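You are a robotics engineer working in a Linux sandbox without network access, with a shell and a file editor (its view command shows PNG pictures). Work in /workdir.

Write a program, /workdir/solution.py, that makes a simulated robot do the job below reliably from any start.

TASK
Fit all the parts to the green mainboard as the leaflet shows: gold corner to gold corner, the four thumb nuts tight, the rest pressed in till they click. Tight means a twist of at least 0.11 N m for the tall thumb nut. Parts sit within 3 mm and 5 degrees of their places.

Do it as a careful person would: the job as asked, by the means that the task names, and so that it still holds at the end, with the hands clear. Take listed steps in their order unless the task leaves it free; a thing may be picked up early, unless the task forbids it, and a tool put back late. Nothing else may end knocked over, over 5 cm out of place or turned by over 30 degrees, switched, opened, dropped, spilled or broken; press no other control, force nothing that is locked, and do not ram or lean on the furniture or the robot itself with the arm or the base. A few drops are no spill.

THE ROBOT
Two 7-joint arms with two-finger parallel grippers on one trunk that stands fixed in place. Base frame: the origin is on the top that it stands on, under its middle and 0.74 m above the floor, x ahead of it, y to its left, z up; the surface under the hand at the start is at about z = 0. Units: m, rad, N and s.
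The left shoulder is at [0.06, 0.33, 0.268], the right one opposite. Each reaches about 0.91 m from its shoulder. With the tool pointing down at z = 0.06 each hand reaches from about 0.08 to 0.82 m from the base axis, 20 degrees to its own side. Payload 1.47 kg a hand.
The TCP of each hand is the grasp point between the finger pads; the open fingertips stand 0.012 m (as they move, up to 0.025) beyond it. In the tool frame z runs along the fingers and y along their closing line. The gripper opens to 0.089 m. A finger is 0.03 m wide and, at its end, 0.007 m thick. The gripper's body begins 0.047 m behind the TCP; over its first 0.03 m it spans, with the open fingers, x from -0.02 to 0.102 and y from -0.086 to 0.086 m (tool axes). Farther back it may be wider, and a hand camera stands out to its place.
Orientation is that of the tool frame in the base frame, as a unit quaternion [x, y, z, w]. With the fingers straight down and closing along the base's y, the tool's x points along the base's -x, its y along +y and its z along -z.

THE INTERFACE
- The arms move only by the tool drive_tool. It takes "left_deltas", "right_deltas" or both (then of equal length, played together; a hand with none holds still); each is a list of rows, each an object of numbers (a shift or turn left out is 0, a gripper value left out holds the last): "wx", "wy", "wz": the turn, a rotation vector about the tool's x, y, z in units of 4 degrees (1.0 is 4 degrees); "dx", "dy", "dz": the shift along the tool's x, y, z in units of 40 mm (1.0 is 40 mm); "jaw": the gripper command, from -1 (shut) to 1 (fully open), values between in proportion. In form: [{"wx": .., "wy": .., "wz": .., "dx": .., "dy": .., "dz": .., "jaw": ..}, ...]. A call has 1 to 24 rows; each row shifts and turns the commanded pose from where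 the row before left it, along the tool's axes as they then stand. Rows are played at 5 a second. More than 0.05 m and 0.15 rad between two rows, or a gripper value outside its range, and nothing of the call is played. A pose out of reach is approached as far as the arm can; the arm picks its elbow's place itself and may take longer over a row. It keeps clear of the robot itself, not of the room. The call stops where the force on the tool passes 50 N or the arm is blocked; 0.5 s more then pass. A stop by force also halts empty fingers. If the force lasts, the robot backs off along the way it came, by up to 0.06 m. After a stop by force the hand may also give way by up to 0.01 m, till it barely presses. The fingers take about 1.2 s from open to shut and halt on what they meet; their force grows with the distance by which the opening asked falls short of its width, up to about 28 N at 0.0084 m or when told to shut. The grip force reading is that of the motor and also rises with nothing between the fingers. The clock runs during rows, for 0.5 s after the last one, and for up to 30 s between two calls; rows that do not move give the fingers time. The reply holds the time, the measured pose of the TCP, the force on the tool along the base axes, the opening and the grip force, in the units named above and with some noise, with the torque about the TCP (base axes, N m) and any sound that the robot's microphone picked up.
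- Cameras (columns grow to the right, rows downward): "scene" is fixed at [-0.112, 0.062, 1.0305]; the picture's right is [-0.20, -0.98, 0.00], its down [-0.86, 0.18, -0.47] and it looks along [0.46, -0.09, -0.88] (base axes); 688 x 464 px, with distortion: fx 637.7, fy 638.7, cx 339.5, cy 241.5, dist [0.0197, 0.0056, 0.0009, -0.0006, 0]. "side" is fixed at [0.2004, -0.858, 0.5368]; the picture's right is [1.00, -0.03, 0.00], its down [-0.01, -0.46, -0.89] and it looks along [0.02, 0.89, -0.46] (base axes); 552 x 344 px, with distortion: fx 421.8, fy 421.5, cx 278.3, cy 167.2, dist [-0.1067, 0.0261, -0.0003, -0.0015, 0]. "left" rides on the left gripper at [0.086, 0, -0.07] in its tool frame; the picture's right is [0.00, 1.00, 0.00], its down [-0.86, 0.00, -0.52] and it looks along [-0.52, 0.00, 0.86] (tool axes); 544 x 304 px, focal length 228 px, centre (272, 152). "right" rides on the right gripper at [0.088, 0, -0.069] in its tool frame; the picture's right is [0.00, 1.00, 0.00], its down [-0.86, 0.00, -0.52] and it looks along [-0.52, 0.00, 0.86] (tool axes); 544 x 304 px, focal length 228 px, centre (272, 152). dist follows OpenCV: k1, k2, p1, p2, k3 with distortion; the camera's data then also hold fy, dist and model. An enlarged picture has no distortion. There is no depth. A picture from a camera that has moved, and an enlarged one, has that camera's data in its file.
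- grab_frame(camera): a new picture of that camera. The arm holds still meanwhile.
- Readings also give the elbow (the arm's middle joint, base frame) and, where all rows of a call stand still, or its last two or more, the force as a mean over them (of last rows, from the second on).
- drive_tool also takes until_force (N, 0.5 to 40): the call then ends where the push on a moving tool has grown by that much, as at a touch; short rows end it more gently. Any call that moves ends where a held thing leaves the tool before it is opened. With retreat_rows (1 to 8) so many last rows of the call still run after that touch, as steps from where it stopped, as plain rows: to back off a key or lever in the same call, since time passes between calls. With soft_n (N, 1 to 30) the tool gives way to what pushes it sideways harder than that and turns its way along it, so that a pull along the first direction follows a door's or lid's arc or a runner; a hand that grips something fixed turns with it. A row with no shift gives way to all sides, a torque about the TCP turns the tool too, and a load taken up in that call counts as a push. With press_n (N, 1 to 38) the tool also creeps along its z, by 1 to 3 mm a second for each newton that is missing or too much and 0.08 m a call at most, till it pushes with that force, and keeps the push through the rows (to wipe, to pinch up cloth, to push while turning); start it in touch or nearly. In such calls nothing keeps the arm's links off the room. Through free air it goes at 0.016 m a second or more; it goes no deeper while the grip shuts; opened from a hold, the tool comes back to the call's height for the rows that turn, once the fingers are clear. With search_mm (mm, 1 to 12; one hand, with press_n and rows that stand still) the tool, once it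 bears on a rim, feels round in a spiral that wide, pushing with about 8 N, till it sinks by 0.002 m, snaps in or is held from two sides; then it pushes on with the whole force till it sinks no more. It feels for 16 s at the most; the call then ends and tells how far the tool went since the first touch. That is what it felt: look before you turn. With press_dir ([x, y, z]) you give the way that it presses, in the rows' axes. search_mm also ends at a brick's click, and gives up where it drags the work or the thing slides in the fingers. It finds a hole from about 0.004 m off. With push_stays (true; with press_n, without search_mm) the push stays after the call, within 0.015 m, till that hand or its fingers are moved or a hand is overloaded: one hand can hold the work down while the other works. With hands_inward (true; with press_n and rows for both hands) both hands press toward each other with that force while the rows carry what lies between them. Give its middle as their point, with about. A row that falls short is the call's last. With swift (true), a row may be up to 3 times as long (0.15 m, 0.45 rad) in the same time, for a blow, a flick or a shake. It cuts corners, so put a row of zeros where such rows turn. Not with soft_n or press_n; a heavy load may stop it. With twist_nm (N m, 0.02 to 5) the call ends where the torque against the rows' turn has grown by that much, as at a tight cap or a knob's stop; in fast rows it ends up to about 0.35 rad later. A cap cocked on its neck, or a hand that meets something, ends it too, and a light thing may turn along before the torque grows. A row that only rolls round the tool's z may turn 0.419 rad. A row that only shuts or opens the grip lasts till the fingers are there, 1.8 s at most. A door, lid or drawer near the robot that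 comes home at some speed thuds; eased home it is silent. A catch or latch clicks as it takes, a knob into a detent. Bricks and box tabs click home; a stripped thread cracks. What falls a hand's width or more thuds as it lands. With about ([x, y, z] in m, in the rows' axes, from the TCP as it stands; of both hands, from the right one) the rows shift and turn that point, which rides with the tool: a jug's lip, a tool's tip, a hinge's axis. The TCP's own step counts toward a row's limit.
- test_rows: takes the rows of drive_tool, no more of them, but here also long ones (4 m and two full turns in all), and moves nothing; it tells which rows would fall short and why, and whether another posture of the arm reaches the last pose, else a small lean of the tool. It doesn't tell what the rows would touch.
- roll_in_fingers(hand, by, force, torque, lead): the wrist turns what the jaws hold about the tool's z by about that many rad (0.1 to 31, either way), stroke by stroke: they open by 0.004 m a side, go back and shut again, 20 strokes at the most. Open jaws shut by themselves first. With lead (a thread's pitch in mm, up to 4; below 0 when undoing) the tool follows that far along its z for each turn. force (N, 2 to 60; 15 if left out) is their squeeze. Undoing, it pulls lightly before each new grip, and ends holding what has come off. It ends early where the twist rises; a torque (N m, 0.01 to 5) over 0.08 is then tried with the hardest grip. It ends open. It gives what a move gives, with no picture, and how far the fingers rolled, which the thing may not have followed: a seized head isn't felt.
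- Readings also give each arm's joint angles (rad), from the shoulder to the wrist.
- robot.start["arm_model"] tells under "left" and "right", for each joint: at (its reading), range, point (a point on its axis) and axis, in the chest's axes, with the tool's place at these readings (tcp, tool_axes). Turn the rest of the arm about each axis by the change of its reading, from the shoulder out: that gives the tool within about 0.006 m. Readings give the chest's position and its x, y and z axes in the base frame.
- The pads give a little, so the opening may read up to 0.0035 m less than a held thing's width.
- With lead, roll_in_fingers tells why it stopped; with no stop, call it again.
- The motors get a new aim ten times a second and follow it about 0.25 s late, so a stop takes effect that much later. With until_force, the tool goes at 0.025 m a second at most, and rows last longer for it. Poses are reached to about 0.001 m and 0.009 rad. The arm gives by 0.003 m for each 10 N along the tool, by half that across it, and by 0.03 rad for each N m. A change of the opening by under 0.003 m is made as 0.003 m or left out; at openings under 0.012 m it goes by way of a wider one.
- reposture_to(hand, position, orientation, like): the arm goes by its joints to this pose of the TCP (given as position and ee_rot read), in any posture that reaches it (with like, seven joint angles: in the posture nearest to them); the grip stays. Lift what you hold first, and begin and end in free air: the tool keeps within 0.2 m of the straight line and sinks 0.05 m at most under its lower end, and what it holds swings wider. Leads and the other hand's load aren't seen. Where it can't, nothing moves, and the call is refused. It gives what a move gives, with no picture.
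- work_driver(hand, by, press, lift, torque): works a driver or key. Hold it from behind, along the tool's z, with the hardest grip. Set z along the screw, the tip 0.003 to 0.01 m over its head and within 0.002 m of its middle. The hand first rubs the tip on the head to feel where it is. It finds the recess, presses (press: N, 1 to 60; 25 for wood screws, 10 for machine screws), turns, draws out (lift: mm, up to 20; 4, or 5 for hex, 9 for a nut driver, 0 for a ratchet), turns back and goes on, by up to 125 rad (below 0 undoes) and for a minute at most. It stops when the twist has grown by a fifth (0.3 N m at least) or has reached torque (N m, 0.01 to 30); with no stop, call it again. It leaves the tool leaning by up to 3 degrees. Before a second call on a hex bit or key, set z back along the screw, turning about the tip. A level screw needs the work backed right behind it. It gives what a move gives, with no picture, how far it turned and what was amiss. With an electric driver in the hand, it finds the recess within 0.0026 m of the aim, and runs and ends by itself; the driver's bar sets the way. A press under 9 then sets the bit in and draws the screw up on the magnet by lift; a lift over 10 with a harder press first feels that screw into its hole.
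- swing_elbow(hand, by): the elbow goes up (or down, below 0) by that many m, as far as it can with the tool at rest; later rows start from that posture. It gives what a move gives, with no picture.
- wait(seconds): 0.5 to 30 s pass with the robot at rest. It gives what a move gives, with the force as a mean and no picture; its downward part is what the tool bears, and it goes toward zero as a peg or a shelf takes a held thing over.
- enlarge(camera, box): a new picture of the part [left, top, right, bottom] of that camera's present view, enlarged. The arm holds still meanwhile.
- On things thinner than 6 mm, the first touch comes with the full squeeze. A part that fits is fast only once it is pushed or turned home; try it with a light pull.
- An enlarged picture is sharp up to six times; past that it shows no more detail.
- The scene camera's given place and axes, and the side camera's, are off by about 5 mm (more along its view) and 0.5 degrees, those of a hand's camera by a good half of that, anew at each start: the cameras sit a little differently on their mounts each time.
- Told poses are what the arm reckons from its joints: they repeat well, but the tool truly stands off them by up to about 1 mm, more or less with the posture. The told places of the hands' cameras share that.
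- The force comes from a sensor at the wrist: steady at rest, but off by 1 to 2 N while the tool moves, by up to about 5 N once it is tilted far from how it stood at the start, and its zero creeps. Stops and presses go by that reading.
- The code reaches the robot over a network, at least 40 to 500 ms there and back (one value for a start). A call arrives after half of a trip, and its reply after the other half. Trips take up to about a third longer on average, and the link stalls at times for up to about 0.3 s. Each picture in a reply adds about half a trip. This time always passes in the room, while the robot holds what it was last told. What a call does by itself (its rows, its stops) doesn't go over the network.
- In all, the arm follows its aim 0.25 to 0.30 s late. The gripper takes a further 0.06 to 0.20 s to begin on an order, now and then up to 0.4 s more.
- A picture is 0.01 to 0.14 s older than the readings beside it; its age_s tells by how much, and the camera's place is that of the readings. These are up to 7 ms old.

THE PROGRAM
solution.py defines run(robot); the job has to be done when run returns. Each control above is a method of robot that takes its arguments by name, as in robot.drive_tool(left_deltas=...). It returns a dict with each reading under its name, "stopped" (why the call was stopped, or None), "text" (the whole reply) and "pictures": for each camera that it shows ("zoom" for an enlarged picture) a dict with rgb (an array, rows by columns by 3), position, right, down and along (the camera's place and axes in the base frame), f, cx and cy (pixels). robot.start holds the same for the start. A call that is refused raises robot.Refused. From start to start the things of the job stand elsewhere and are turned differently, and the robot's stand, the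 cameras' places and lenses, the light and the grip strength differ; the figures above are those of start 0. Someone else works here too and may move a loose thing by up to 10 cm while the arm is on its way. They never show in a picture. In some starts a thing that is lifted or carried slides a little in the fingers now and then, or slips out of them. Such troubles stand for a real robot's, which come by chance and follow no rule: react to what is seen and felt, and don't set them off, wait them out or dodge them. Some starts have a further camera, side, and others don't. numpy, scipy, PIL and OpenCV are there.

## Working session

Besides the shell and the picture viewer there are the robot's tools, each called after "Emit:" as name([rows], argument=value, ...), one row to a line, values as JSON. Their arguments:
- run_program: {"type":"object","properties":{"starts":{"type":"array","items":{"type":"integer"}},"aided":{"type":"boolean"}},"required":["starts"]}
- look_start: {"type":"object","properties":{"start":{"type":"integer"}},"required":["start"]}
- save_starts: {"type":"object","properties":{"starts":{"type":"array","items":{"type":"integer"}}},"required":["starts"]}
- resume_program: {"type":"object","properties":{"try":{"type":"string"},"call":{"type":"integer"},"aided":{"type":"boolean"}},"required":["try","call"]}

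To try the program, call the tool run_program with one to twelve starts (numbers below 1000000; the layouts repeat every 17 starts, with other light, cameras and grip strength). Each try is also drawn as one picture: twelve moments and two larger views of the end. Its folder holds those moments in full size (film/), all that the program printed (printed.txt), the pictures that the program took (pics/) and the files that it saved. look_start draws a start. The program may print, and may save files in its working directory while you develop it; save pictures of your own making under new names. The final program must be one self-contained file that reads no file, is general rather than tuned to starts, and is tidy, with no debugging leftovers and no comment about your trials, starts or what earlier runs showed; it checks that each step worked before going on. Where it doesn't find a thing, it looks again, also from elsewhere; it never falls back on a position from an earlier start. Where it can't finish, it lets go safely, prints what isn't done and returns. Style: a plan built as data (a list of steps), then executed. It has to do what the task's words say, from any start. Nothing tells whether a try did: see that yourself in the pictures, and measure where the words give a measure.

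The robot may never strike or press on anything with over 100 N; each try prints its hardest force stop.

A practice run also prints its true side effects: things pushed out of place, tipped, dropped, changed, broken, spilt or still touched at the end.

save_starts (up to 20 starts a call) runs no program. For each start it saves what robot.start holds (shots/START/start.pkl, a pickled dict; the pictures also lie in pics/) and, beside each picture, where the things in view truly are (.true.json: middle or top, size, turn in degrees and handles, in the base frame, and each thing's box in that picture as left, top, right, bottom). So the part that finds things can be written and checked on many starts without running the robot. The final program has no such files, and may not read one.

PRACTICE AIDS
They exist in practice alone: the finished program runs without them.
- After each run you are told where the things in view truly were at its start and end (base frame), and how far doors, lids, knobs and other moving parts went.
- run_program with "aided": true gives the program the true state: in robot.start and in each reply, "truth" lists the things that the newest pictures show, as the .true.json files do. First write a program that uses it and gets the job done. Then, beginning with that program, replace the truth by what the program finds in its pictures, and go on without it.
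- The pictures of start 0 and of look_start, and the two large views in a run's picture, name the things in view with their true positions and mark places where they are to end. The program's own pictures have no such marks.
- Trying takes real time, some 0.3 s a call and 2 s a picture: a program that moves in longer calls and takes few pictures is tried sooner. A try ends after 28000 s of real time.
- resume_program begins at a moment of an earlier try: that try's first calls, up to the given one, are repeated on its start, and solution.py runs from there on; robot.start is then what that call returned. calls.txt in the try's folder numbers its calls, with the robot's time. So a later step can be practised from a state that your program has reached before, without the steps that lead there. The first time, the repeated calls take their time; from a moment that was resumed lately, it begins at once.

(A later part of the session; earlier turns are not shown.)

```bash
cd /workdir && cat src/40_models.py src/60_looking.py
```

```text
# ---------------------------------------------------------------------------
# The things. In the board's frame x runs to the right, y away from the reader
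# of its print and z up from the bench. A part's origin is the middle of its foot.
# ---------------------------------------------------------------------------

PCB_TOP = 28.0
CORNERS = [(i, j) for i in (-1, 1) for j in (-1, 1)]
CPU_AT = np.array([31.0, -40.0])
STUDS = [CPU_AT + (34 * i, 29 * j) for i, j in CORNERS]
MEMORY_SLOTS = [(x, -38.0) for x in (-33, -57, -81, -105)]


def socket(x, y, wide, deep, top, colour, wall=1.3):
    return frame(x, y, wide, deep, wall, PCB_TOP, top, colour)


def cpu_guides():
    x, y = CPU_AT
    return [block(x + i * a, y + j * b, wide, deep, PCB_TOP, 35.1,
                  "gold" if i == j == -1 else "black") for i, j in CORNERS
            for a, b, wide, deep in ((17.25, 21.5, 10.7, 2.2), (21.5, 17.25, 2.2, 10.7))]


def fins(count, wide, deep, thickness, z0, z1, colour):
    ends = (wide - thickness) / 2
    return [block(x, 0, thickness, deep, z0, z1, colour) for x in np.linspace(-ends, ends, count)]


BOARD = Shape(
    [box(-120.5, 123.5, -110, 110, 26.4, PCB_TOP, "green"),
     block(*CPU_AT, 31, 31, PCB_TOP, 32.2, "gold"), rod(9.5, 58, 20, PCB_TOP, 32.6, "metal"),
     box(83, 109, 92.8, 102, PCB_TOP, 38.4, "black"),
     box(103.4, 124.5, -74, -40, PCB_TOP, 41.5, "blue")]
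    + [box(103.4, 124.5, y0, y1, PCB_TOP, top, "metal")
       for y0, y1, top in ((-17.2, 2, 55), (-38.3, -22.3, 44.5), (-96, -80, 55))]
    + socket(-100, 94, 15.2, 7.9, 35.7, "white") + socket(-100, 56, 21.5, 8.3, 35.7, "orange")
    + socket(5, 94, 17.2, 9.7, 38.7, "yellow") + socket(51, 97, 18.4, 9.3, 35.7, "purple")
    + socket(75, 64, 40.7, 7.9, 36.4, "black") + socket(37, 27, 90.7, 8, 36.5, "blue")
    + socket(-51, 66, 44.3, 34.3, 33.3, "black") + socket(31, -98, 62.2, 16.5, 33.3, "black")
    + [block(*at, 7.6, 139.8, PCB_TOP, 34.9, "black") for at in MEMORY_SLOTS] + cpu_guides()
    + [rod(*at, d, z0, z1, "metal") for at in STUDS
       for d, z0, z1 in ((8, PCB_TOP, 39.75), (5, 39.75, 53.35))]
    + [block(85.1, y, 8.3, 8.3, PCB_TOP, 34.8, "black") for y in range(-78, 0, 12)]
    + [rod(95.9, y, 6, PCB_TOP, 35.6, "metal") for y in range(-78, 0, 12)], step=4)

COMPONENTS = Shape(BOARD.solids[1:] + frame(1.5, 0, 259, 240, 9, 10, PCB_TOP, ""))

# The mat that carries the board, with its tray and the parts' holders.
MAT = Shape([box(-316, 324, -125, 125, 0, 10)])
MAT_RIM = Shape(frame(4, 0, 642, 252, 3, 0, 10, ""))
TRAY = Shape([box(-127, 130, -119, 119, 10, 26)])
PEDESTAL = Shape([block(-289.9, -79.7, 22, 22, 10, 22)])
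HOLDERS = Shape(
    [block(1.5 + 135 * i, 108 * j, 7, 36, 10, 24) for i, j in CORNERS]
    + [block(1.5 + 119 * i, 123.5 * j, 26, 5, 10, 24) for i, j in CORNERS]
    + [block(x, y, wide, deep, 10, top) for x, y, wide, deep, top in (
        (172.3, 85.4, 29, 16, 18.6), (217.3, 85.4, 26, 17, 18.8), (260.4, 85.4, 24.5, 17.2, 21.6),
        (302.1, 85.4, 23, 15.8, 18.3), (-243.4, 50, 104, 21, 19), (-233.4, 95.9, 54, 21, 19),
        (196, -24.7, 49, 9, 17), (196, -84.1, 49, 9, 17))]
    + [block(-163 - 28 * k, -48, 12.5, 140, 10, 17.7) for k in range(4)]
    + [rod(x, y, 4.6, 10, 19.7) for x in (263.6, 307.6) for y in (-34.4, -84.4)])

# The room that the things beside the mat take up: a box of rags, a glove and another job.
NEIGHBOURS = Shape(
    [box(342, 540, 3, 272, 0, 97), box(365, 515, 30, 245, 0, 140), box(-500, -338, -90, 70, 0, 45),
     box(540, 1200, 20, 350, 0, 400), box(520, 1200, -300, 20, 0, 130)])

WALLS = Shape([box(-900, -630, -1000, 700, 0, 1200), box(-900, 1500, 425, 700, 0, 1200)])

LEAFLET = Shape([box(-210, 210, 0, 3, 0, 297, "white")], step=12)
LEAFLET_LEAN = turn(X, -29)

# The room that is kept clear of as long as the leaflet, the parts or the bench are not yet seen.
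LEAFLET_ROOM = Shape([box(-320, 330, y, 420, 0, top) for y, top in ((135, 90), (185, 180), (235, 270))])
PARTS_ROOM = Shape([box(-400, 400, -200, 200, 0, 60)])
UNSEEN = Shape([box(x, 1000, y, 1000, 0, top) for x, y, top in (
    (140, -900, 150), (460, -900, 300), (690, -900, 1200), (-900, 580, 1200))])


@dataclass(eq=False)
class Kind:
    """A kind of part.

    Each grip is a solid and the axis along which the jaws span it. Each rest is a direction
    of the part that can point up as it lies. Mouth is the height at which it meets its socket.
    Symmetry is the number of ways round that it fits, or 0 for any. Guises is the number of
    ways round that look alike but for its last solid, a coloured mark. Least is the merit that
    a close look at it must reach; it is higher for those that other things resemble. Twins are
    poses, from its own, in which it looks much the same.
    """
    name: str
    colour: str
    solids: list
    grips: list
    rests: list
    mouth: float
    symmetry: int = 2
    bulk: list = None
    mass: float = 0.02
    guises: int = 1
    least: float = 0.25
    twins: tuple = ()

    @cached_property
    def shape(self):
        """As the cameras see it."""
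        size = Shape(self.solids).radius
        return Shape(self.solids, float(np.clip(size / 16, 1.2, 3.5)), bool(self.twins))

    @cached_property
    def body(self):
        """As the fingers meet it."""
        return Shape(self.bulk or self.solids)

    @cached_property
    def blade(self):
        """The way along its plug, of length 0 for a square plug and 1 for a thin one."""
        extent = Shape(self.solids[:1]).extent[:2]
        return np.eye(3)[extent.argmax()] * (1 - extent.min() / extent.max())

    @property
    def pitch(self):
        """The size of the cells in which to search for it."""
        return 1.2 if self.shape.radius < 35 else 2.0

    @lru_cache(None)
    def stances(self, leaning):
        """Poses in which it can rest on the level 0 over the origin, or also lean there."""
        lean = min(25, 800 / self.shape.radius)
        leans = [np.eye(3)] + [rotation(axis, lean) for axis in (X, -X, Y, -Y) if leaning]
        poses = []
        for up, R in itertools.product(unit(self.rests), leans):
            T = pose(R @ Rotation.align_vectors([Z], [up])[0].as_matrix()) @ shift(*-self.shape.centre)
            T[2, 3] -= apply(T, self.body.wire)[:, 2].min()
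            ways = self.symmetry if abs(up[2]) > 0.99 else 1
            poses += [turn(Z, yaw) @ T for yaw in range(0, 360 // (ways or 4), 10 if ways else 45)]
        return np.array(poses)


def module(name, colour, plug, wide, deep, height, mouth):
    case = block(0, 0, wide, deep, plug[2], height, colour)
    pins = block(0, 0, *plug[:2], 0, plug[2], "black")
    middle = 0.41 * plug[2] + 0.59 * height
    label = block(0, 0, 15.2, deep + 0.1, middle - 4.5, middle + 4.5)
    grips = [(case, 1), (case, 0), (block(0, 0, *plug[:2], 0, height), 2)]
    return Kind(name, colour, [pins, case, label], grips, [Z, Y, X], mouth, bulk=[pins, case],
                least=0.36)


def heat_sink(name, colour, count, wide, deep, height, mass):
    whole = block(0, 0, wide, deep, 0, height, colour)
    return Kind(name, colour, [block(0, 0, wide, deep, 0, 5.5, colour)]
                + fins(count, wide, deep, 1.6, 5.5, height, colour),
                [(whole, 1), (whole, 0), (whole, 2)], [Z, Y, -Z] + [X] * (wide < 50), 33.3,
                bulk=[whole], mass=mass, least=0.34,
                twins=[shift(z=height + base) @ turn(X, 180) for base in (0, 5.5)])


PROCESSOR = Kind(
    "processor", "metal",
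    [block(0, 0, 38, 38, 0, 1.5, "green"), block(0, 0, 32.4, 32.4, 1.5, 5, "metal"),
     box(-15.9, -10.9, -15.9, -10.9, 4.9, 5.06, "gold")],
    [(block(0, 0, 38, 38, 0, 5), axis) for axis in (0, 1)], [Z, -Z], 35.1, symmetry=1,
    bulk=[block(0, 0, 38, 38, 0, 5)], guises=4, least=0.36)
BLUE_SINK = heat_sink("blue heat sink", "blue", 11, 40, 30, 19, 0.03)
NARROW_SINK = heat_sink("narrow heat sink", "metal", 16, 58, 12, 22, 0.03)
COPPER_SINK = Kind(
    "copper heat sink", "copper",
    [block(0, 0, 84, 76, 4, 7, "copper"), block(0, 0, 32, 32, 0, 4, "copper")]
    + fins(15, 50, 75, 1.2, 7, 29, "copper")
    + [rod(34 * i, 29 * j, 6.2, 6.95, 7.05) for i, j in CORNERS],
    [(block(0, 0, 50, 75, 7, 29), 0), (block(0, 0, 50, 75, 7, 29), 1)], [Z, -Z, Y], 49.4, mass=0.36,
    bulk=[block(0, 0, 84, 76, 4, 7), block(0, 0, 32, 32, 0, 4), block(0, 0, 50, 75, 7, 29)])
NUT = Kind(
    "thumb nut", "metal",
    [rod(0, 0, 10.6, 0, 2, "metal"), rod(0, 0, 9.1, 2, 27.5, "metal"),
     rod(0, 0, 19.6, 27.5, 42, "metal")],
    [(rod(0, 0, 20, 28, 42), 0), (rod(0, 0, 11, 0, 28), 0), (block(0, 0, 8, 8, 0, 42), 2)],
    [X + 0.16 * Z, Z, -Z], 53.35, symmetry=0, mass=0.03, least=0.35,
    bulk=[rod(0, 0, 20, 28, 42), rod(0, 0, 11, 0, 28)])
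MEMORY = Kind(
    "memory stick", "red",
    [block(0, 0, 1.4, 133, 0, 31), block(0, 0, 6.6, 128.5, 6.8, 31.7, "red"),
     box(-3.35, 3.35, -51.5, 7.6, 12.3, 25), box(-3.36, 3.36, 38.3, 58.3, 19.2, 31.76, "white")],
    [(block(0, 0, 6.8, 128, 7, 28.5), 0), (block(0, 0, 1.4, 128, 0, 32), 2)], [Z, X, -X], 34.9,
    symmetry=1, guises=2, bulk=[block(0, 0, 1.4, 133, 0, 31), block(0, 0, 6.8, 128.5, 6.8, 32)])
SECURITY = module("security module", "purple", (13, 4, 7), 18.7, 9.6, 31, 35.7)
KEY = module("licence key", "yellow", (12, 4.5, 10.5), 18, 9, 46, 38.7)
BOOT = module("boot module", "orange", (16, 3, 7), 25.8, 9, 39, 35.7)
BEEPER = Kind(
    "beeper", "white",
    [block(0, 0, 10, 2.1, 0, 7, "black"), rod(0, 0, 15.9, 7, 21.8, "white"),
     rod(0, 0, 2.7, 21.75, 21.85)],
    [(rod(0, 0, 16, 7, 22), 0), (block(0, 0, 10, 1.9, 0, 22), 2)], [Z, X, Y, X + Y, X - Y, -Z], 35.7,
    least=0.45)
BEEPER_PLUG = Shape(BEEPER.solids[:1], step=0.8)
GRAPHICS = Kind(
    "graphics card", "blue",
    [block(0, 0, 84.5, 1.6, 0, 7.5, "gold"), box(-61, 86.5, -0.8, 0.8, 7.5, 61.4, "black"),
     box(-58, 58.8, -6.5, 6.5, 9, 61.4, "black"), box(-45, 48.3, -7.5, 7.5, 53.7, 61.9, "blue"),
     box(72, 86.5, -2.5, 7.3, 15, 30.6, "metal"), box(72, 86.5, -2.5, 7.3, 37, 53.7, "metal"),
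     box(86.5, 87.5, -3, 14.8, 7.5, 69.6, "metal"), box(87.5, 96.5, -3, 14.8, 68.6, 69.6, "metal")],
    [(box(-45, 48, -7.5, 7.5, 40, 62), 1), (box(-42, 42, -0.8, 0.8, 0, 62), 2)], [Z, Y, -Y], 36.5,
    symmetry=1, mass=0.15)
NETWORK = Kind(
    "network card", "green",
    [block(0, 0, 34.6, 1.6, 0, 7.5), box(-34, 48, -0.8, 0.8, 7.5, 51.4, "green"),
     box(-23.9, 8, -4.9, 4.9, 15.9, 49.2, "metal"), box(48, 49, -2.9, 15, 7.5, 59.5, "metal"),
     box(49, 58, -2.9, 15, 58.5, 59.5, "metal")]
    + [box(12, 22.8, -3.6, 3.6, z, z + 13, "black") for z in (16.5, 34)]
    + [box(27, 48, -5, 5, z, z + 16, "metal") for z in (13.8, 32.6)],
    [(box(-24, 8, -5, 5, 16, 49), 1), (box(-17, 17, -0.8, 0.8, 0, 51.4), 2),
     (box(-34, -18, -0.8, 0.8, 7.5, 51.4), 2)], [Z, Y, -Y], 36.4, symmetry=1, mass=0.04)


# The kinds that are easiest to tell come first, so that they are not taken for the others.
KINDS = [COPPER_SINK, GRAPHICS, MEMORY, NETWORK, BLUE_SINK, KEY, BOOT, SECURITY, BEEPER, PROCESSOR,
         NARROW_SINK, NUT]


@dataclass(frozen=True)
class Step:
    """Fit one part of this kind at this seat on the board, as this picture of the leaflet shows.

    It is only laid in, pushed till it clicks, laid in and then pressed, or screwed down.
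    """
    picture: int
    kind: Kind
    seat: tuple
    fastening: str


PLAN = [
    Step(2, PROCESSOR, (*CPU_AT, 31.2), "press"),
    Step(3, BLUE_SINK, (-51, 66, 29.3), "click"),
    Step(3, NARROW_SINK, (31, -98, 29.3), "click"),
    Step(4, COPPER_SINK, (*CPU_AT, 36.3), "lay"),
    *[Step(5, NUT, (*STUDS[k], 43.6), "screw") for k in (0, 3, 1, 2)],
    *[Step(6, MEMORY, (*at, 29.2), "click") for at in MEMORY_SLOTS],
    Step(7, SECURITY, (51, 97, 29.1), "click"),
    Step(7, KEY, (5, 94, 29.1), "click"),
    Step(7, BEEPER, (-99.7, 94, 29.8), "click"),
    Step(7, BOOT, (-100, 56, 29.1), "click"),
    Step(8, GRAPHICS, (37, 27, 29.6), "click"),
    Step(8, NETWORK, (75, 64, 30), "click"),
]
# ---------------------------------------------------------------------------
# Taking pictures
# ---------------------------------------------------------------------------

def camera_view(picture, error=np.eye(4), bias=(0, 0, 0)):
    R = Rotation.from_matrix(np.stack([picture[k] for k in ("right", "down", "along")], 1))
    T = pose(R.as_matrix(), 1000 * np.array(picture["position"]) + bias)
    return View(picture["rgb"], T @ error, picture["f"], picture["cx"], picture["cy"])


def photograph(bench, hand, point=None, size=None):
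    """An enlarged picture that is size high at the point, by a hand's camera or from above."""
    name = hand.side if hand else "scene"
    error, bias = (hand.camera_error, hand.bias) if hand else (bench.camera_error, np.zeros(3))
    whole = camera_view(bench.cameras[name], error)
    if hand:
        whole.T = hand.pose @ LENS @ error
    corner, extent = np.zeros(2), whole.size.astype(float)
    if point is not None:
        extent *= np.clip(size * whole.scale(point) / extent[1], 1 / 6, 1)
        corner = np.clip(whole.project(point) - extent / 2, 0, whole.size - extent)
    bounds = np.floor(10 * np.r_[corner, corner + extent]) / 10
    reply = bench.call("enlarge", camera=name, box=bounds.tolist())
    view = camera_view(reply["pictures"]["zoom"], error, bias)
    for h in bench.hands:
        view.screens += [(fingers(h.width), h.pose)] if h is hand else h.screens()
    dump(view, hand)  # DEV
    return view


def find_view(hand, target, size, earlier=(), slant=25, but=(), reach=175.0, partner=None):
    """Move the hand's camera to where it sees the target points best.

    The line of sight is to lean by about slant degrees and to differ from the earlier views'.
    """
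    bench, point = hand.bench, target.mean(0)
    things = bench.things(but) + hand.other.screens()
    tool = np.vstack([gripper(FULL_OPENING).balls, fingers(0).balls])

    def viewing(azimuth, lean, stretch):
        far = max(reach, 1.6 * size) * stretch
        off_axis = 34 - np.degrees(np.arctan(size / 2 / far))
        sight = rotation(Y, -off_axis) @ Z
        R = rotation(Z, azimuth) @ rotation(Y, lean - off_axis) @ rotation(X, 180)
        T = pose(R, point - R @ (LENS[:3, 3] + far * sight))
        overlap = max([R @ sight @ unit(point - E[:3, 3]) for E in earlier], default=0)
        cost = abs(lean - slant) / 25 + max(55 - np.degrees(np.arccos(overlap)), 0) / 9 + stretch
        yield cost
        found = hand.posture(T, tool=tool, partner=partner, room=CLEARANCE)
        if found:
            eye = apply(T, LENS[:3, 3])
            cost += found[1] + 7 * hidden(target + 2 * unit(eye - target), eye, things).mean()
            for effort, extra in ((0, 0.0), (40, 1.0)):
                yield cost + extra
                route = hand.route(found[0], effort)
                if route:
                    yield SimpleNamespace(cost=cost + extra, T=T, route=route)

    best = choose((viewing(azimuth + bench.rng.uniform(-5, 5), lean, stretch)
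                   for azimuth in range(0, 360, 30) for lean in (12, 25, 40, 55, 70)
                   for stretch in (1, 1.45)), 25)
    if best is None:
        raise Setback(f"the {hand.side} camera cannot get a view")
    say('VIEW', hand.side, f'{best.cost:.1f}', len(best.route))  # DEV
    hand.travel(best.T, best.route)


def look(hand, target, size, earlier=(), slant=25, but=()):
    find_view(hand, target, size, [view.T for view in earlier], slant, but)
    return photograph(hand.bench, hand, target.mean(0), size)
```

```bash
cd /workdir && cat src/62_survey.py src/64_finding.py src/90_run.py; cat dev/main.py
```

```text
# ---------------------------------------------------------------------------
# Finding the board, and squaring the cameras up with it
# ---------------------------------------------------------------------------

def board_from_above(view):
    """The pose of the board in a picture of the whole bench, or None."""
    chart = Chart(view, (330, 0, PCB_TOP), 520, 3.0)
    _, T = chart.search(BOARD, [shift(330) @ turn(Z, a) for a in range(0, 360, 4)], detail=200)[0]
    T = fit(BOARD, T, [view], (10, 10, 0.01, 0.01, 0.01, 3), (4, 3, 2, 1.5), most=600)
    edges, colours, seen = judge(BOARD, T, [view])
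    return T if edges > 0.4 and colours > 0.35 and seen > 0.8 else None


def leaflet_from_above(view, board):
    """The pose of the leaflet that stands behind the board, or None."""
    chart = Chart(view, apply(board, (0, 260, 120)), 330, 3.0).cover([(MAT, board)])
    stances = [board @ shift(0, 190) @ turn(Z, a) @ LEAFLET_LEAN for a in range(-20, 21, 2)]
    fits = []
    for _, T in chart.search(LEAFLET, stances, 2, detail=160)[:12]:
        foot = view.cast(T[:3, 3], 0)
        fits.append(fit(LEAFLET, pose(T[:3, :3], foot), [view], (10, 10, 0.1, 0.7, 0.1, 3),
                        (4, 3, 2, 1.5), pivot=pose(board[:3, :3], foot)))
    best = max(fits, key=lambda T: judge(LEAFLET, T, [view])[0])
    return best if judge(LEAFLET, best, [view])[0] > 0.5 else None


def looked_at(view, z):
    return view.cast(view.eye + view.T[:3, :3] @ np.r_[(view.size / 2 - view.c) / view.f, 1], z)


def board_in(view, guess, near):
    """The pose of the board as one picture has it; near tells that the guess is close."""
    point = looked_at(view, PCB_TOP)
    if not near:
        guess = Chart(view, point, 130, 1.5).search(BOARD, [guess], detail=500)[0][1]
    return fit(BOARD, guess, [view], (4, 4, 6, 0.6, 0.6, 0.6),
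               (3, 2, 1.2, 0.8, 0.5, 0.3)[2 * near:], pivot=pose(None, point), most=900)


def square_up(shots, board):
    """From each hand's pictures of the board: its camera's error, its bias, and the board's pose."""
    def unpack(x):
        return ([(step_pose(v[:6]), v[6:]) for v in x[:18].reshape(2, 9)],
                board @ step_pose([x[18], x[19], 0, 0, 0, x[20]]))

    def correction(x, k, view):
        error, bias = unpack(x)[0][k]
        return shift(*bias) @ view.T @ error @ inverse(view.T)

    def misses(x):
        rows = [x[:18] / np.tile([3, 3, 3, 0.008, 0.008, 0.008, 0.6, 0.6, 0.45], 2)]
        for (k, view), T, point in zip(views, seen, points):
            D = correction(x, k, view) @ T @ inverse(unpack(x)[1])
            rows.append(np.r_[(apply(D, point) - point) / 0.3, rotvec(D[:3, :3]) / 0.002])
        return np.concatenate(rows)

    views = [(k, view) for k, own in enumerate(shots) for view in own]
    points = [looked_at(view, PCB_TOP) for _, view in views]
    x = np.zeros(21)
    for near in (False, True, True):
        seen = [board_in(view, inverse(correction(x, k, view)) @ unpack(x)[1], near) for k, view in views]
        x = least_squares(misses, x, loss="soft_l1", x_scale="jac").x
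    say('CAL', np.sqrt((misses(x)[18:].reshape(-1,6)**2).mean(0))*[.3,.3,.3,.115,.115,.115], x[6:9], x[15:18], x[:3], x[9:12])  # DEV
    if np.median(np.abs(misses(x))) > 1.5:
        raise Setback("the hand cameras' pictures of the board do not agree")
    return unpack(x)


def get_bearings(bench):
    """Find the board and what stands round it, and square all the cameras up with the board."""
    for hand in bench.hands:
        hand.slide(shift(z=max(400 - hand.pose[2, 3], 0)) @ hand.aim, step=30, rest=0)
    bench.fixtures = [(TRUNK, np.eye(4)), (UNSEEN, np.eye(4))]
    for place in range(len(WAITING_PLACES)):
        for hand in bench.hands:
            hand.stand_by(first=place)
        above = photograph(bench, None)
        board = board_from_above(above)
        leaflet = None if board is None else leaflet_from_above(above, board)
        if leaflet is not None:
            break
    if board is None:
        raise Setback("the mainboard is not to be seen")
    behind = (LEAFLET_ROOM, board) if leaflet is None else (LEAFLET, leaflet)
    bench.furnish(board, behind)
    bench.fixtures.append((PARTS_ROOM, board))
    shots = [[], []]
    for hand, views in zip(bench.hands, shots):
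        for size, slant, x, y in ((250, 15, 0, 0), (130, 40, 30, -20), (130, 25, 0, 50),
                                  (130, 40, 30, -20), (130, 25, 0, 0)):
            views.append(look(hand, apply(board, [(x, y, 65)]), size, views, slant))
        hand.stand_by()
    errors, true_board = square_up(shots, board)
    for hand, (error, bias) in zip(bench.hands, errors):
        hand.camera_error, hand.bias = hand.camera_error @ error, hand.bias + bias
        hand.aim = shift(*bias) @ hand.aim
    closer = photograph(bench, None, apply(board, (0, 0, PCB_TOP)), 260)
    amend = true_board @ inverse(
        fit(BOARD, board, [above, closer], (5, 5, 10, 0.6, 0.6, 0.6), (2, 1.2, 0.8, 0.5), most=900))
    bench.camera_error = bench.camera_error @ inverse(above.T) @ amend @ above.T
    above.T = amend @ above.T
    leaflet = leaflet_from_above(above, true_board)
    bench.furnish(true_board, behind if leaflet is None else (LEAFLET, leaflet))
# ---------------------------------------------------------------------------
# Finding the parts
# ---------------------------------------------------------------------------

NEAR_SPOTS = [(x, y) for x in (-300, -100, 100, 300) for y in (-120, 100)]
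FAR_SPOTS = [(x, y) for x in (-500, -300, -100, 100, 300, 500) for y in (-300, -120, 100, 300)
             if (x, y) not in NEAR_SPOTS]
SURE, FAIR, PLAUSIBLE = 0.38, 0.31, 0.25


def best_sighting(bench, kind, charts):
    """The merit and the pose of the likeliest part of this kind on the charts."""
    shape, others = kind.shape, bench.things()
    places = [(score, T, chart) for chart in charts if chart.pitch == kind.pitch
              and (chart.layer(kind.colour) > 0).sum() * chart.pitch ** 2 > 0.04 * shape.radius ** 2
              for score, T in chart.search(shape, shift(*chart.centre[:2], 10) @ kind.stances(False), 3)]
    tried, best = [], (0.0, None)
    for _, T, chart in sorted(places, key=lambda place: -place[0]):
        centre, view = apply(T, shape.centre), chart.view
        if len(tried) == 28:
            break
        if sum(length(centre - p) < 12 for p in tried) >= 4 or bench.fooled(kind, centre):
            continue
        tried.append(centre)
        T = shift(*view.cast(centre, centre[2] - 10 + bench.level(centre)) - centre) @ T
        T = fit(shape, T, [view], (3, 3, 1, 12, 12, 6), (2.5, 1.5, 1.0, 0.6), most=120)
        if not impossible(bench, kind, T, bench.parts):
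            best = max(best, (merit(shape, T, [chart.excerpt], others), T), key=lambda item: item[0])
    return best


def clash(kind, T, part):
    """Whether a part of this kind at T would take the room of the known part."""
    points = apply(inverse(part.pose) @ T, kind.body.balls[:, :3])
    return (part.kind.body.distance(points) < 2).mean() > 0.3


def impossible(bench, kind, T, parts):
    """Whether a part of this kind at T would be in the bench, the board, a holder or one of the parts."""
    local = inverse(bench.board) @ T
    wire, inside = apply(local, kind.body.wire), apply(local, kind.body.balls[:, :3])
    return (wire[:, 2].min() < -5 or TRAY.distance(wire).min() < -2.5
            or (BOARD.distance(inside) < 0).mean() > 0.3
            or HOLDERS.distance(apply(local, kind.body.centre)) < 1
            or any(clash(kind, T, part) for part in parts))


def backdrop(bench, kind, on_board):
    """The known things whose edges and colours must not be taken for those of a part of this kind."""
    shapes = [COMPONENTS] if on_board else [BOARD, TRAY]
    if kind.colour == "metal":
        shapes += [MAT_RIM, HOLDERS] + [PEDESTAL] * (kind is not PROCESSOR)
    return ([thing for thing in bench.things() if thing[0] not in (BOARD, TRAY, MAT, PEDESTAL, HOLDERS)]
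            + [(shape, bench.board) for shape in shapes])


def scan(bench, views, least, on_board=False):
    """Add those of the missing parts that the pictures show at least so clearly."""
    kinds = [kind for kind in KINDS if bench.missing(kind) > 0]
    charts = [Chart(view, looked_at(view, 20), 170, pitch)
              for pitch in {kind.pitch for kind in kinds} for view in views]
    for kind in kinds:
        while bench.missing(kind) > 0:
            known = backdrop(bench, kind, on_board)
            score, T = best_sighting(bench, kind, [chart.cover(known) for chart in charts])
            say('SIGHT', kind.name, f'{score:.2f}', '' if T is None else bf(T))  # DEV
            if score < least:
                break
            bench.parts.append(Part(kind, T))


def survey(bench, spots=NEAR_SPOTS):
    """Look from above: forget the parts that have gone, and add those that are missing."""
    for hand in bench.hands:
        hand.stand_by()
    views = [photograph(bench, None, apply(bench.board, (*at, 10)), 300) for at in spots]
    for part in bench.loose():
        shape, others = part.kind.shape, bench.things([part])
        view = max(views, key=lambda v: judge(shape, part.pose, [v], others)[2])
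        T = fit(shape, part.pose, [view], (2, 2, 1, 3, 3, 3), others=others)
        if judge(shape, T, [view], others)[2] > 0.6 and merit(shape, T, [view], others) < PLAUSIBLE:
            bench.parts.remove(part)
    scan(bench, views, SURE)
    return views


def sweep(bench, spots, done, on_board=False, views=None):
    """Look over these spots with the hands' cameras, till done says that it is enough."""
    for at in spots:
        if done():
            break
        point = apply(bench.board, (*at, 20))
        hand = nearer_hand(bench, point)
        with suppress(Setback):
            hand.other.stand_by()
            view = look(hand, point + 50 * np.array([X, Y, -X, -Y]), 200, slant=12)
            scan(bench, [view], SURE, on_board)
            if views is not None:
                views.append(view)


def nearer_hand(bench, point):
    return bench.hands[int(point[1] < 0)]


def search(bench, done):
    """Look for missing parts, ever wider and closer, till done says that it is enough."""
    traces, bench.traces = bench.traces, []
    sweep(bench, traces, done, on_board=True)
    if done():
        return
    views = survey(bench)

    def hidden_share(at):
        points = apply(bench.board, [(at[0] + x, at[1] + y, 10) for x in range(-90, 91, 30) for y in range(-60, 61, 30)])
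        return 1 - np.any([view.shows(points, [(TRUNK, np.eye(4))]) for view in views], 0).mean()

    spots = sorted(((x, y) for x in (300, 150, 0, -150, -300) for y in (-160, -20, 120)),
                   key=lambda at: -hidden_share(at))
    for stage in (lambda: sweep(bench, [at for at in spots if hidden_share(at) > 0.1], done, views=views),
                  lambda: scan(bench, views, FAIR), lambda: scan(bench, views, SURE, True),
                  lambda: sweep(bench, spots, done, on_board=True), lambda: scan(bench, views, PLAUSIBLE),
                  lambda: survey(bench, FAR_SPOTS), lambda: sweep(bench, FAR_SPOTS, done),
                  bench.mirages.clear):
        if not done():
            stage()


def meeting_point(views, points):
    """Where the two lines of sight through the points come closest, and by how much they miss."""
    a, b = (unit(point - view.eye) for view, point in zip(views, points))
    between, cosine = views[1].eye - views[0].eye, a @ b
    near = views[0].eye + a * (between @ (a - cosine * b)) / (1 - cosine ** 2)
    far = views[1].eye + b * (between @ (cosine * a - b)) / (1 - cosine ** 2)
    return (near + far) / 2, np.linalg.norm(near - far)


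def guesses(bench, part, views):
    """Poses near the part's own that two pictures suggest, the best first."""
    kind, centre = part.kind, part.centre
    charts = [Chart(view, centre, kind.shape.radius + 30, 0.85 * kind.pitch) for view in views[:2]]
    found = []
    for T in kind.stances(True):
        T = shift(*centre - apply(T, kind.shape.centre)) @ T
        for (first, A), (second, B) in itertools.product(*(
                chart.places(kind.shape, T, 1 + (kind in (NUT, MEMORY)), 60) for chart in charts)):
            point, miss = meeting_point(views[:2], [apply(P, kind.shape.centre) for P in (A, B)])
            score = first + second - 0.025 * miss - 0.004 * np.linalg.norm(point - centre)
            found.append((score, shift(*point - centre) @ T))
    return [T for _, T in sorted(found, key=lambda item: -item[0])]


def polish(shape, T, views, others, rng, spread=(2.2, 2.2, 2.2, 4, 4, 4), patience=14, pivot=None):
    """Jolt a fitted pose out of false rests, such as one fin further on; its merit and pose."""
    best, left = (merit(shape, T, views, others), T), patience
    pivot = T @ shift(*shape.centre) if pivot is None else pivot
    reaches = (2.5, 1.5, 0.8, 0.5)[max(spread[:3]) < 4:]
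    while left:
        v = 1.5 * rng.normal(size=6) * spread * np.repeat([1, np.pi / 180], 3) * (rng.random(6) < 0.45)
        T = fit(shape, pivot @ step_pose(v) @ inverse(pivot) @ best[1], views, spread, reaches, others, pivot, 120)
        back = apply(T, shape.wire[::9]) - apply(best[1], shape.wire[::9])
        score = merit(shape, T, views, others) if np.abs(back).max() > 0.5 else 0
        left = patience if score > best[0] + 0.01 else left - 1
        best = max(best, (score, T), key=lambda item: item[0])
    return best


def marked_way(kind, T, views, others):
    """Of the poses that look like T, the one that has the kind's coloured mark where it is seen."""
    if kind.guises == 1:
        return T
    mark = Shape(kind.solids[-1:])

    def agreement(P):
        points = [apply(P, mark.patches(apply(inverse(P), view.eye), 40)[0]) for view in views]
        seen = np.concatenate([view.looks(p, mark.colour[0])[view.shows(p, others)]
                               for view, p in zip(views, points)])
        return (seen.sum() + 1) / (len(seen) + 3)

    return max((T @ turn(Z, 360 * k / kind.guises) for k in range(kind.guises)), key=agreement)


def pinpoint(bench, part, views, settled=(), enough=1.0):
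    """Set the part's pose as the pictures have it, and tell how well they bear it out.

    It cannot be where a settled part is. A first fit that is good enough ends the search.
    A holder hides the beeper's plug, but keeps it square with the board.
    """
    kind, others = part.kind, bench.things([part])

    def rated(T):
        barred = impossible(bench, kind, T, settled)
        moved = length(apply(T, kind.shape.centre) - part.centre)
        return 0.0 if barred else merit(kind.shape, T, views, others) * min(1.0, 1.1 - moved / 100), T

    def tried(T):
        return rated(fit(kind.shape, T, views, (3, 3, 3, 10, 10, 10), (2.5, 2, 1.3, 0.8, 0.5), others, most=120))

    results = [tried(part.pose)]
    if results[0][0] < enough:
        starts = []
        for T in guesses(bench, part, views)[:150]:
            if len(starts) < 14 and not any(clash(kind, T, p) for p in settled) and all(
                    angle_between(T, S) > 14 or distance(T, S) > 8 for S in starts):
                starts.append(T)
        results = sorted(results + [tried(T) for T in starts], key=lambda result: -result[0])
    rivals = [T for score, T in results if score >= 0.85 * results[0][0]]
    rivals = rivals[:1] + [T for T in rivals if T[:3, 2] @ rivals[0][:3, 2] < 0.9][:2]
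    results += [rated(polish(kind.shape, T, views, others, bench.rng)[1]) for T in rivals]
    best = max(results, key=lambda result: result[0])[1]
    results += [rated(polish(kind.shape, tried(best @ twin)[1], views, others, bench.rng)[1])
                for twin in kind.twins]
    score, T = max(results, key=lambda result: result[0])
    say('PIN', kind.name, np.array([r[0] for r in results[:6]]), f'-> {score:.2f}', bf(T))  # DEV
    if score > kind.least:
        local = inverse(bench.board) @ T
        if kind is BEEPER and local[2, 2] > 0.9 and HOLDERS.distance(local[:3, 3]) < 2:
            T = T @ turn(Z, -np.degrees(np.arctan2(local[1, 0], local[0, 0])))
        part.pose = fit(kind.shape, marked_way(kind, T, views, others), views, (1, 1, 1, 4, 4, 4),
                        (0.6, 0.4, 0.35), others, most=400)
    return score


def examine(hand, part):
    """Take a close look at a loose part and at those next to it.

    The more often the fingers have missed it, the clearer it has to be seen.
    """
    bench, views = hand.bench, []
    size, least = 2 * part.kind.shape.radius + 70, part.kind.least + 0.08 * part.misses
    for slant in (20, 35, 45, 30):
        target = apply(part.pose, shuffled(part.kind.body.wire)[:30])
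        views.insert(0, look(hand, target, size, views, slant, [part]))
        score = len(views) > 1 and pinpoint(bench, part, views, enough=0.62 + (len(views) == 2))
        if len(views) > 2 and not least - 0.08 < score < least + 0.13:
            break
    if score <= least:
        bench.lose(part, mirage=True)
        raise Setback(f"the {part.kind.name} is not where it was seen")
    settled = [part]
    for other in bench.loose():
        if other is not part and gap(other.kind.body, other.pose, [(part.kind.body, part.pose)], 35) < 35:
            if judge(other.kind.shape, other.pose, views, bench.things([other]))[2] > 0.4:
                if pinpoint(bench, other, views, settled, enough=0.5) > other.kind.least:
                    settled.append(other)
# ---------------------------------------------------------------------------
# Carrying the plan out
# ---------------------------------------------------------------------------

ATTEMPTS = 8
ROUNDS = 2


def get_clear(bench, wholly):
    """After a setback, take the hands back into free air, or wholly out of the way."""
    for hand in bench.hands:
        hand.setbacks += 1
        if hand.held:
            hand.held.step = None
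        with suppress(Setback):
            if hand.clearance(hand.joints[None])[0] < 0:
                hand.withdraw(20, Z if hand.held and not hand.other.held else None)
    for hand in bench.hands * wholly:
        with suppress(Setback):
            if not hand.held:
                hand.stand_by()


def fit_part(bench, step):
    """Take the step up from wherever it stands, and bring it to its end."""
    holder = next((hand for hand in bench.hands if hand.held), None)
    if holder and (holder.setbacks > 2 or holder.held.kind is not step.kind):
        put_down(holder)
    if not any(hand.held for hand in bench.hands) and not bench.placed(step):
        fetch(bench, step)
    if any(hand.held for hand in bench.hands):
        deliver(bench, step)
    else:
        close_in(bench, bench.placed(step))
    fasten(bench, bench.placed(step))


def persevere(bench, action):
    """Do the action, again after each setback; tell whether it was done."""
    for attempt in range(ATTEMPTS):
        try:
            action()
            return True
        except Setback as setback:
            print(f"setback: {setback}")
            say('SETBACK', setback, NN[0])  # DEV
            get_clear(bench, attempt > 0)
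    return False


def undone(bench, steps):
    return [step for step in steps if not (bench.placed(step) and bench.placed(step).fast)]


def carry_out(bench, steps):
    """Do the steps, picture by picture; what fails is tried again after its picture's other steps."""
    for picture in sorted({step.picture for step in steps}):
        due = [step for step in steps if step.picture <= picture]
        for _ in range(ROUNDS):
            for step in undone(bench, due):
                if GO_ON and step.picture < picture and not bench.placed(step): continue  # DEV
                mark(bench, PLAN.index(step))  # DEV
                persevere(bench, partial(fit_part, bench, step))
        if undone(bench, due):
            if GO_ON: continue  # DEV
            break


def run(robot):
    bench = Bench(robot)
    BB[0] = bench  # DEV
    if persevere(bench, partial(get_bearings, bench)):
        persevere(bench, partial(search, bench, lambda: len(bench.parts) == len(PLAN)))
        carry_out(bench, PLAN)
    for hand in bench.hands:
        persevere(bench, lambda: hand.held and put_down(hand))
    for hand in bench.hands:
        persevere(bench, hand.stand_by)
    names = [step.kind.name for step in undone(bench, PLAN)]
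    print("not done: " + ", ".join(names) if names else "all parts are fitted")
def dev_restore(robot,f):
    s,cams=pickle.load(open(f,'rb')); robot.start.setdefault('pictures',{})
    b=Bench(robot); BB[0]=b; b.cameras=cams; b.camera_error=s['camera_error']; b.traces=s['traces']
    b.furnish(s['board'],(LEAFLET,s['leaflet'][0]) if s['leaflet'] else (LEAFLET_ROOM,s['board']))
    b.parts=[Part(KINDS[k],T,None if i is None else PLAN[i],f) for (k,T,i),f in zip(s['parts'],s['fast'])]
    for h,d in zip(b.hands,s['hands']):
        h.__dict__.update(d); h.held=None if d['held'] is None else b.parts[d['held']]
    return b
def run(robot):
    global ATTEMPTS,GO_ON; ATTEMPTS=TRIES; GO_ON=True
    try:
        if RESUME: b=dev_restore(robot,RESUME)
        else:
            b=Bench(robot); BB[0]=b
            persevere(b,lambda:get_bearings(b)); persevere(b,lambda:search(b,lambda:len(b.parts)==len(PLAN)))
        carry_out(b,[PLAN[i] for i in STEPS]); bad=[PLAN.index(s) for s in undone(b,[PLAN[i] for i in STEPS])]
        mark(b,'end')
        for hand in b.hands: persevere(b,lambda:hand.held and put_down(hand))
        for hand in b.hands: persevere(b,lambda:hand.stand_by())
        import resource
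        print('failed',bad,'clock',b.reply['clock'],'cpu',round(time.process_time()),'MB',resource.getrusage(0).ru_maxrss//1024)
    except Exception:
        say(traceback.format_exc()); print(traceback.format_exc()[-600:])
```

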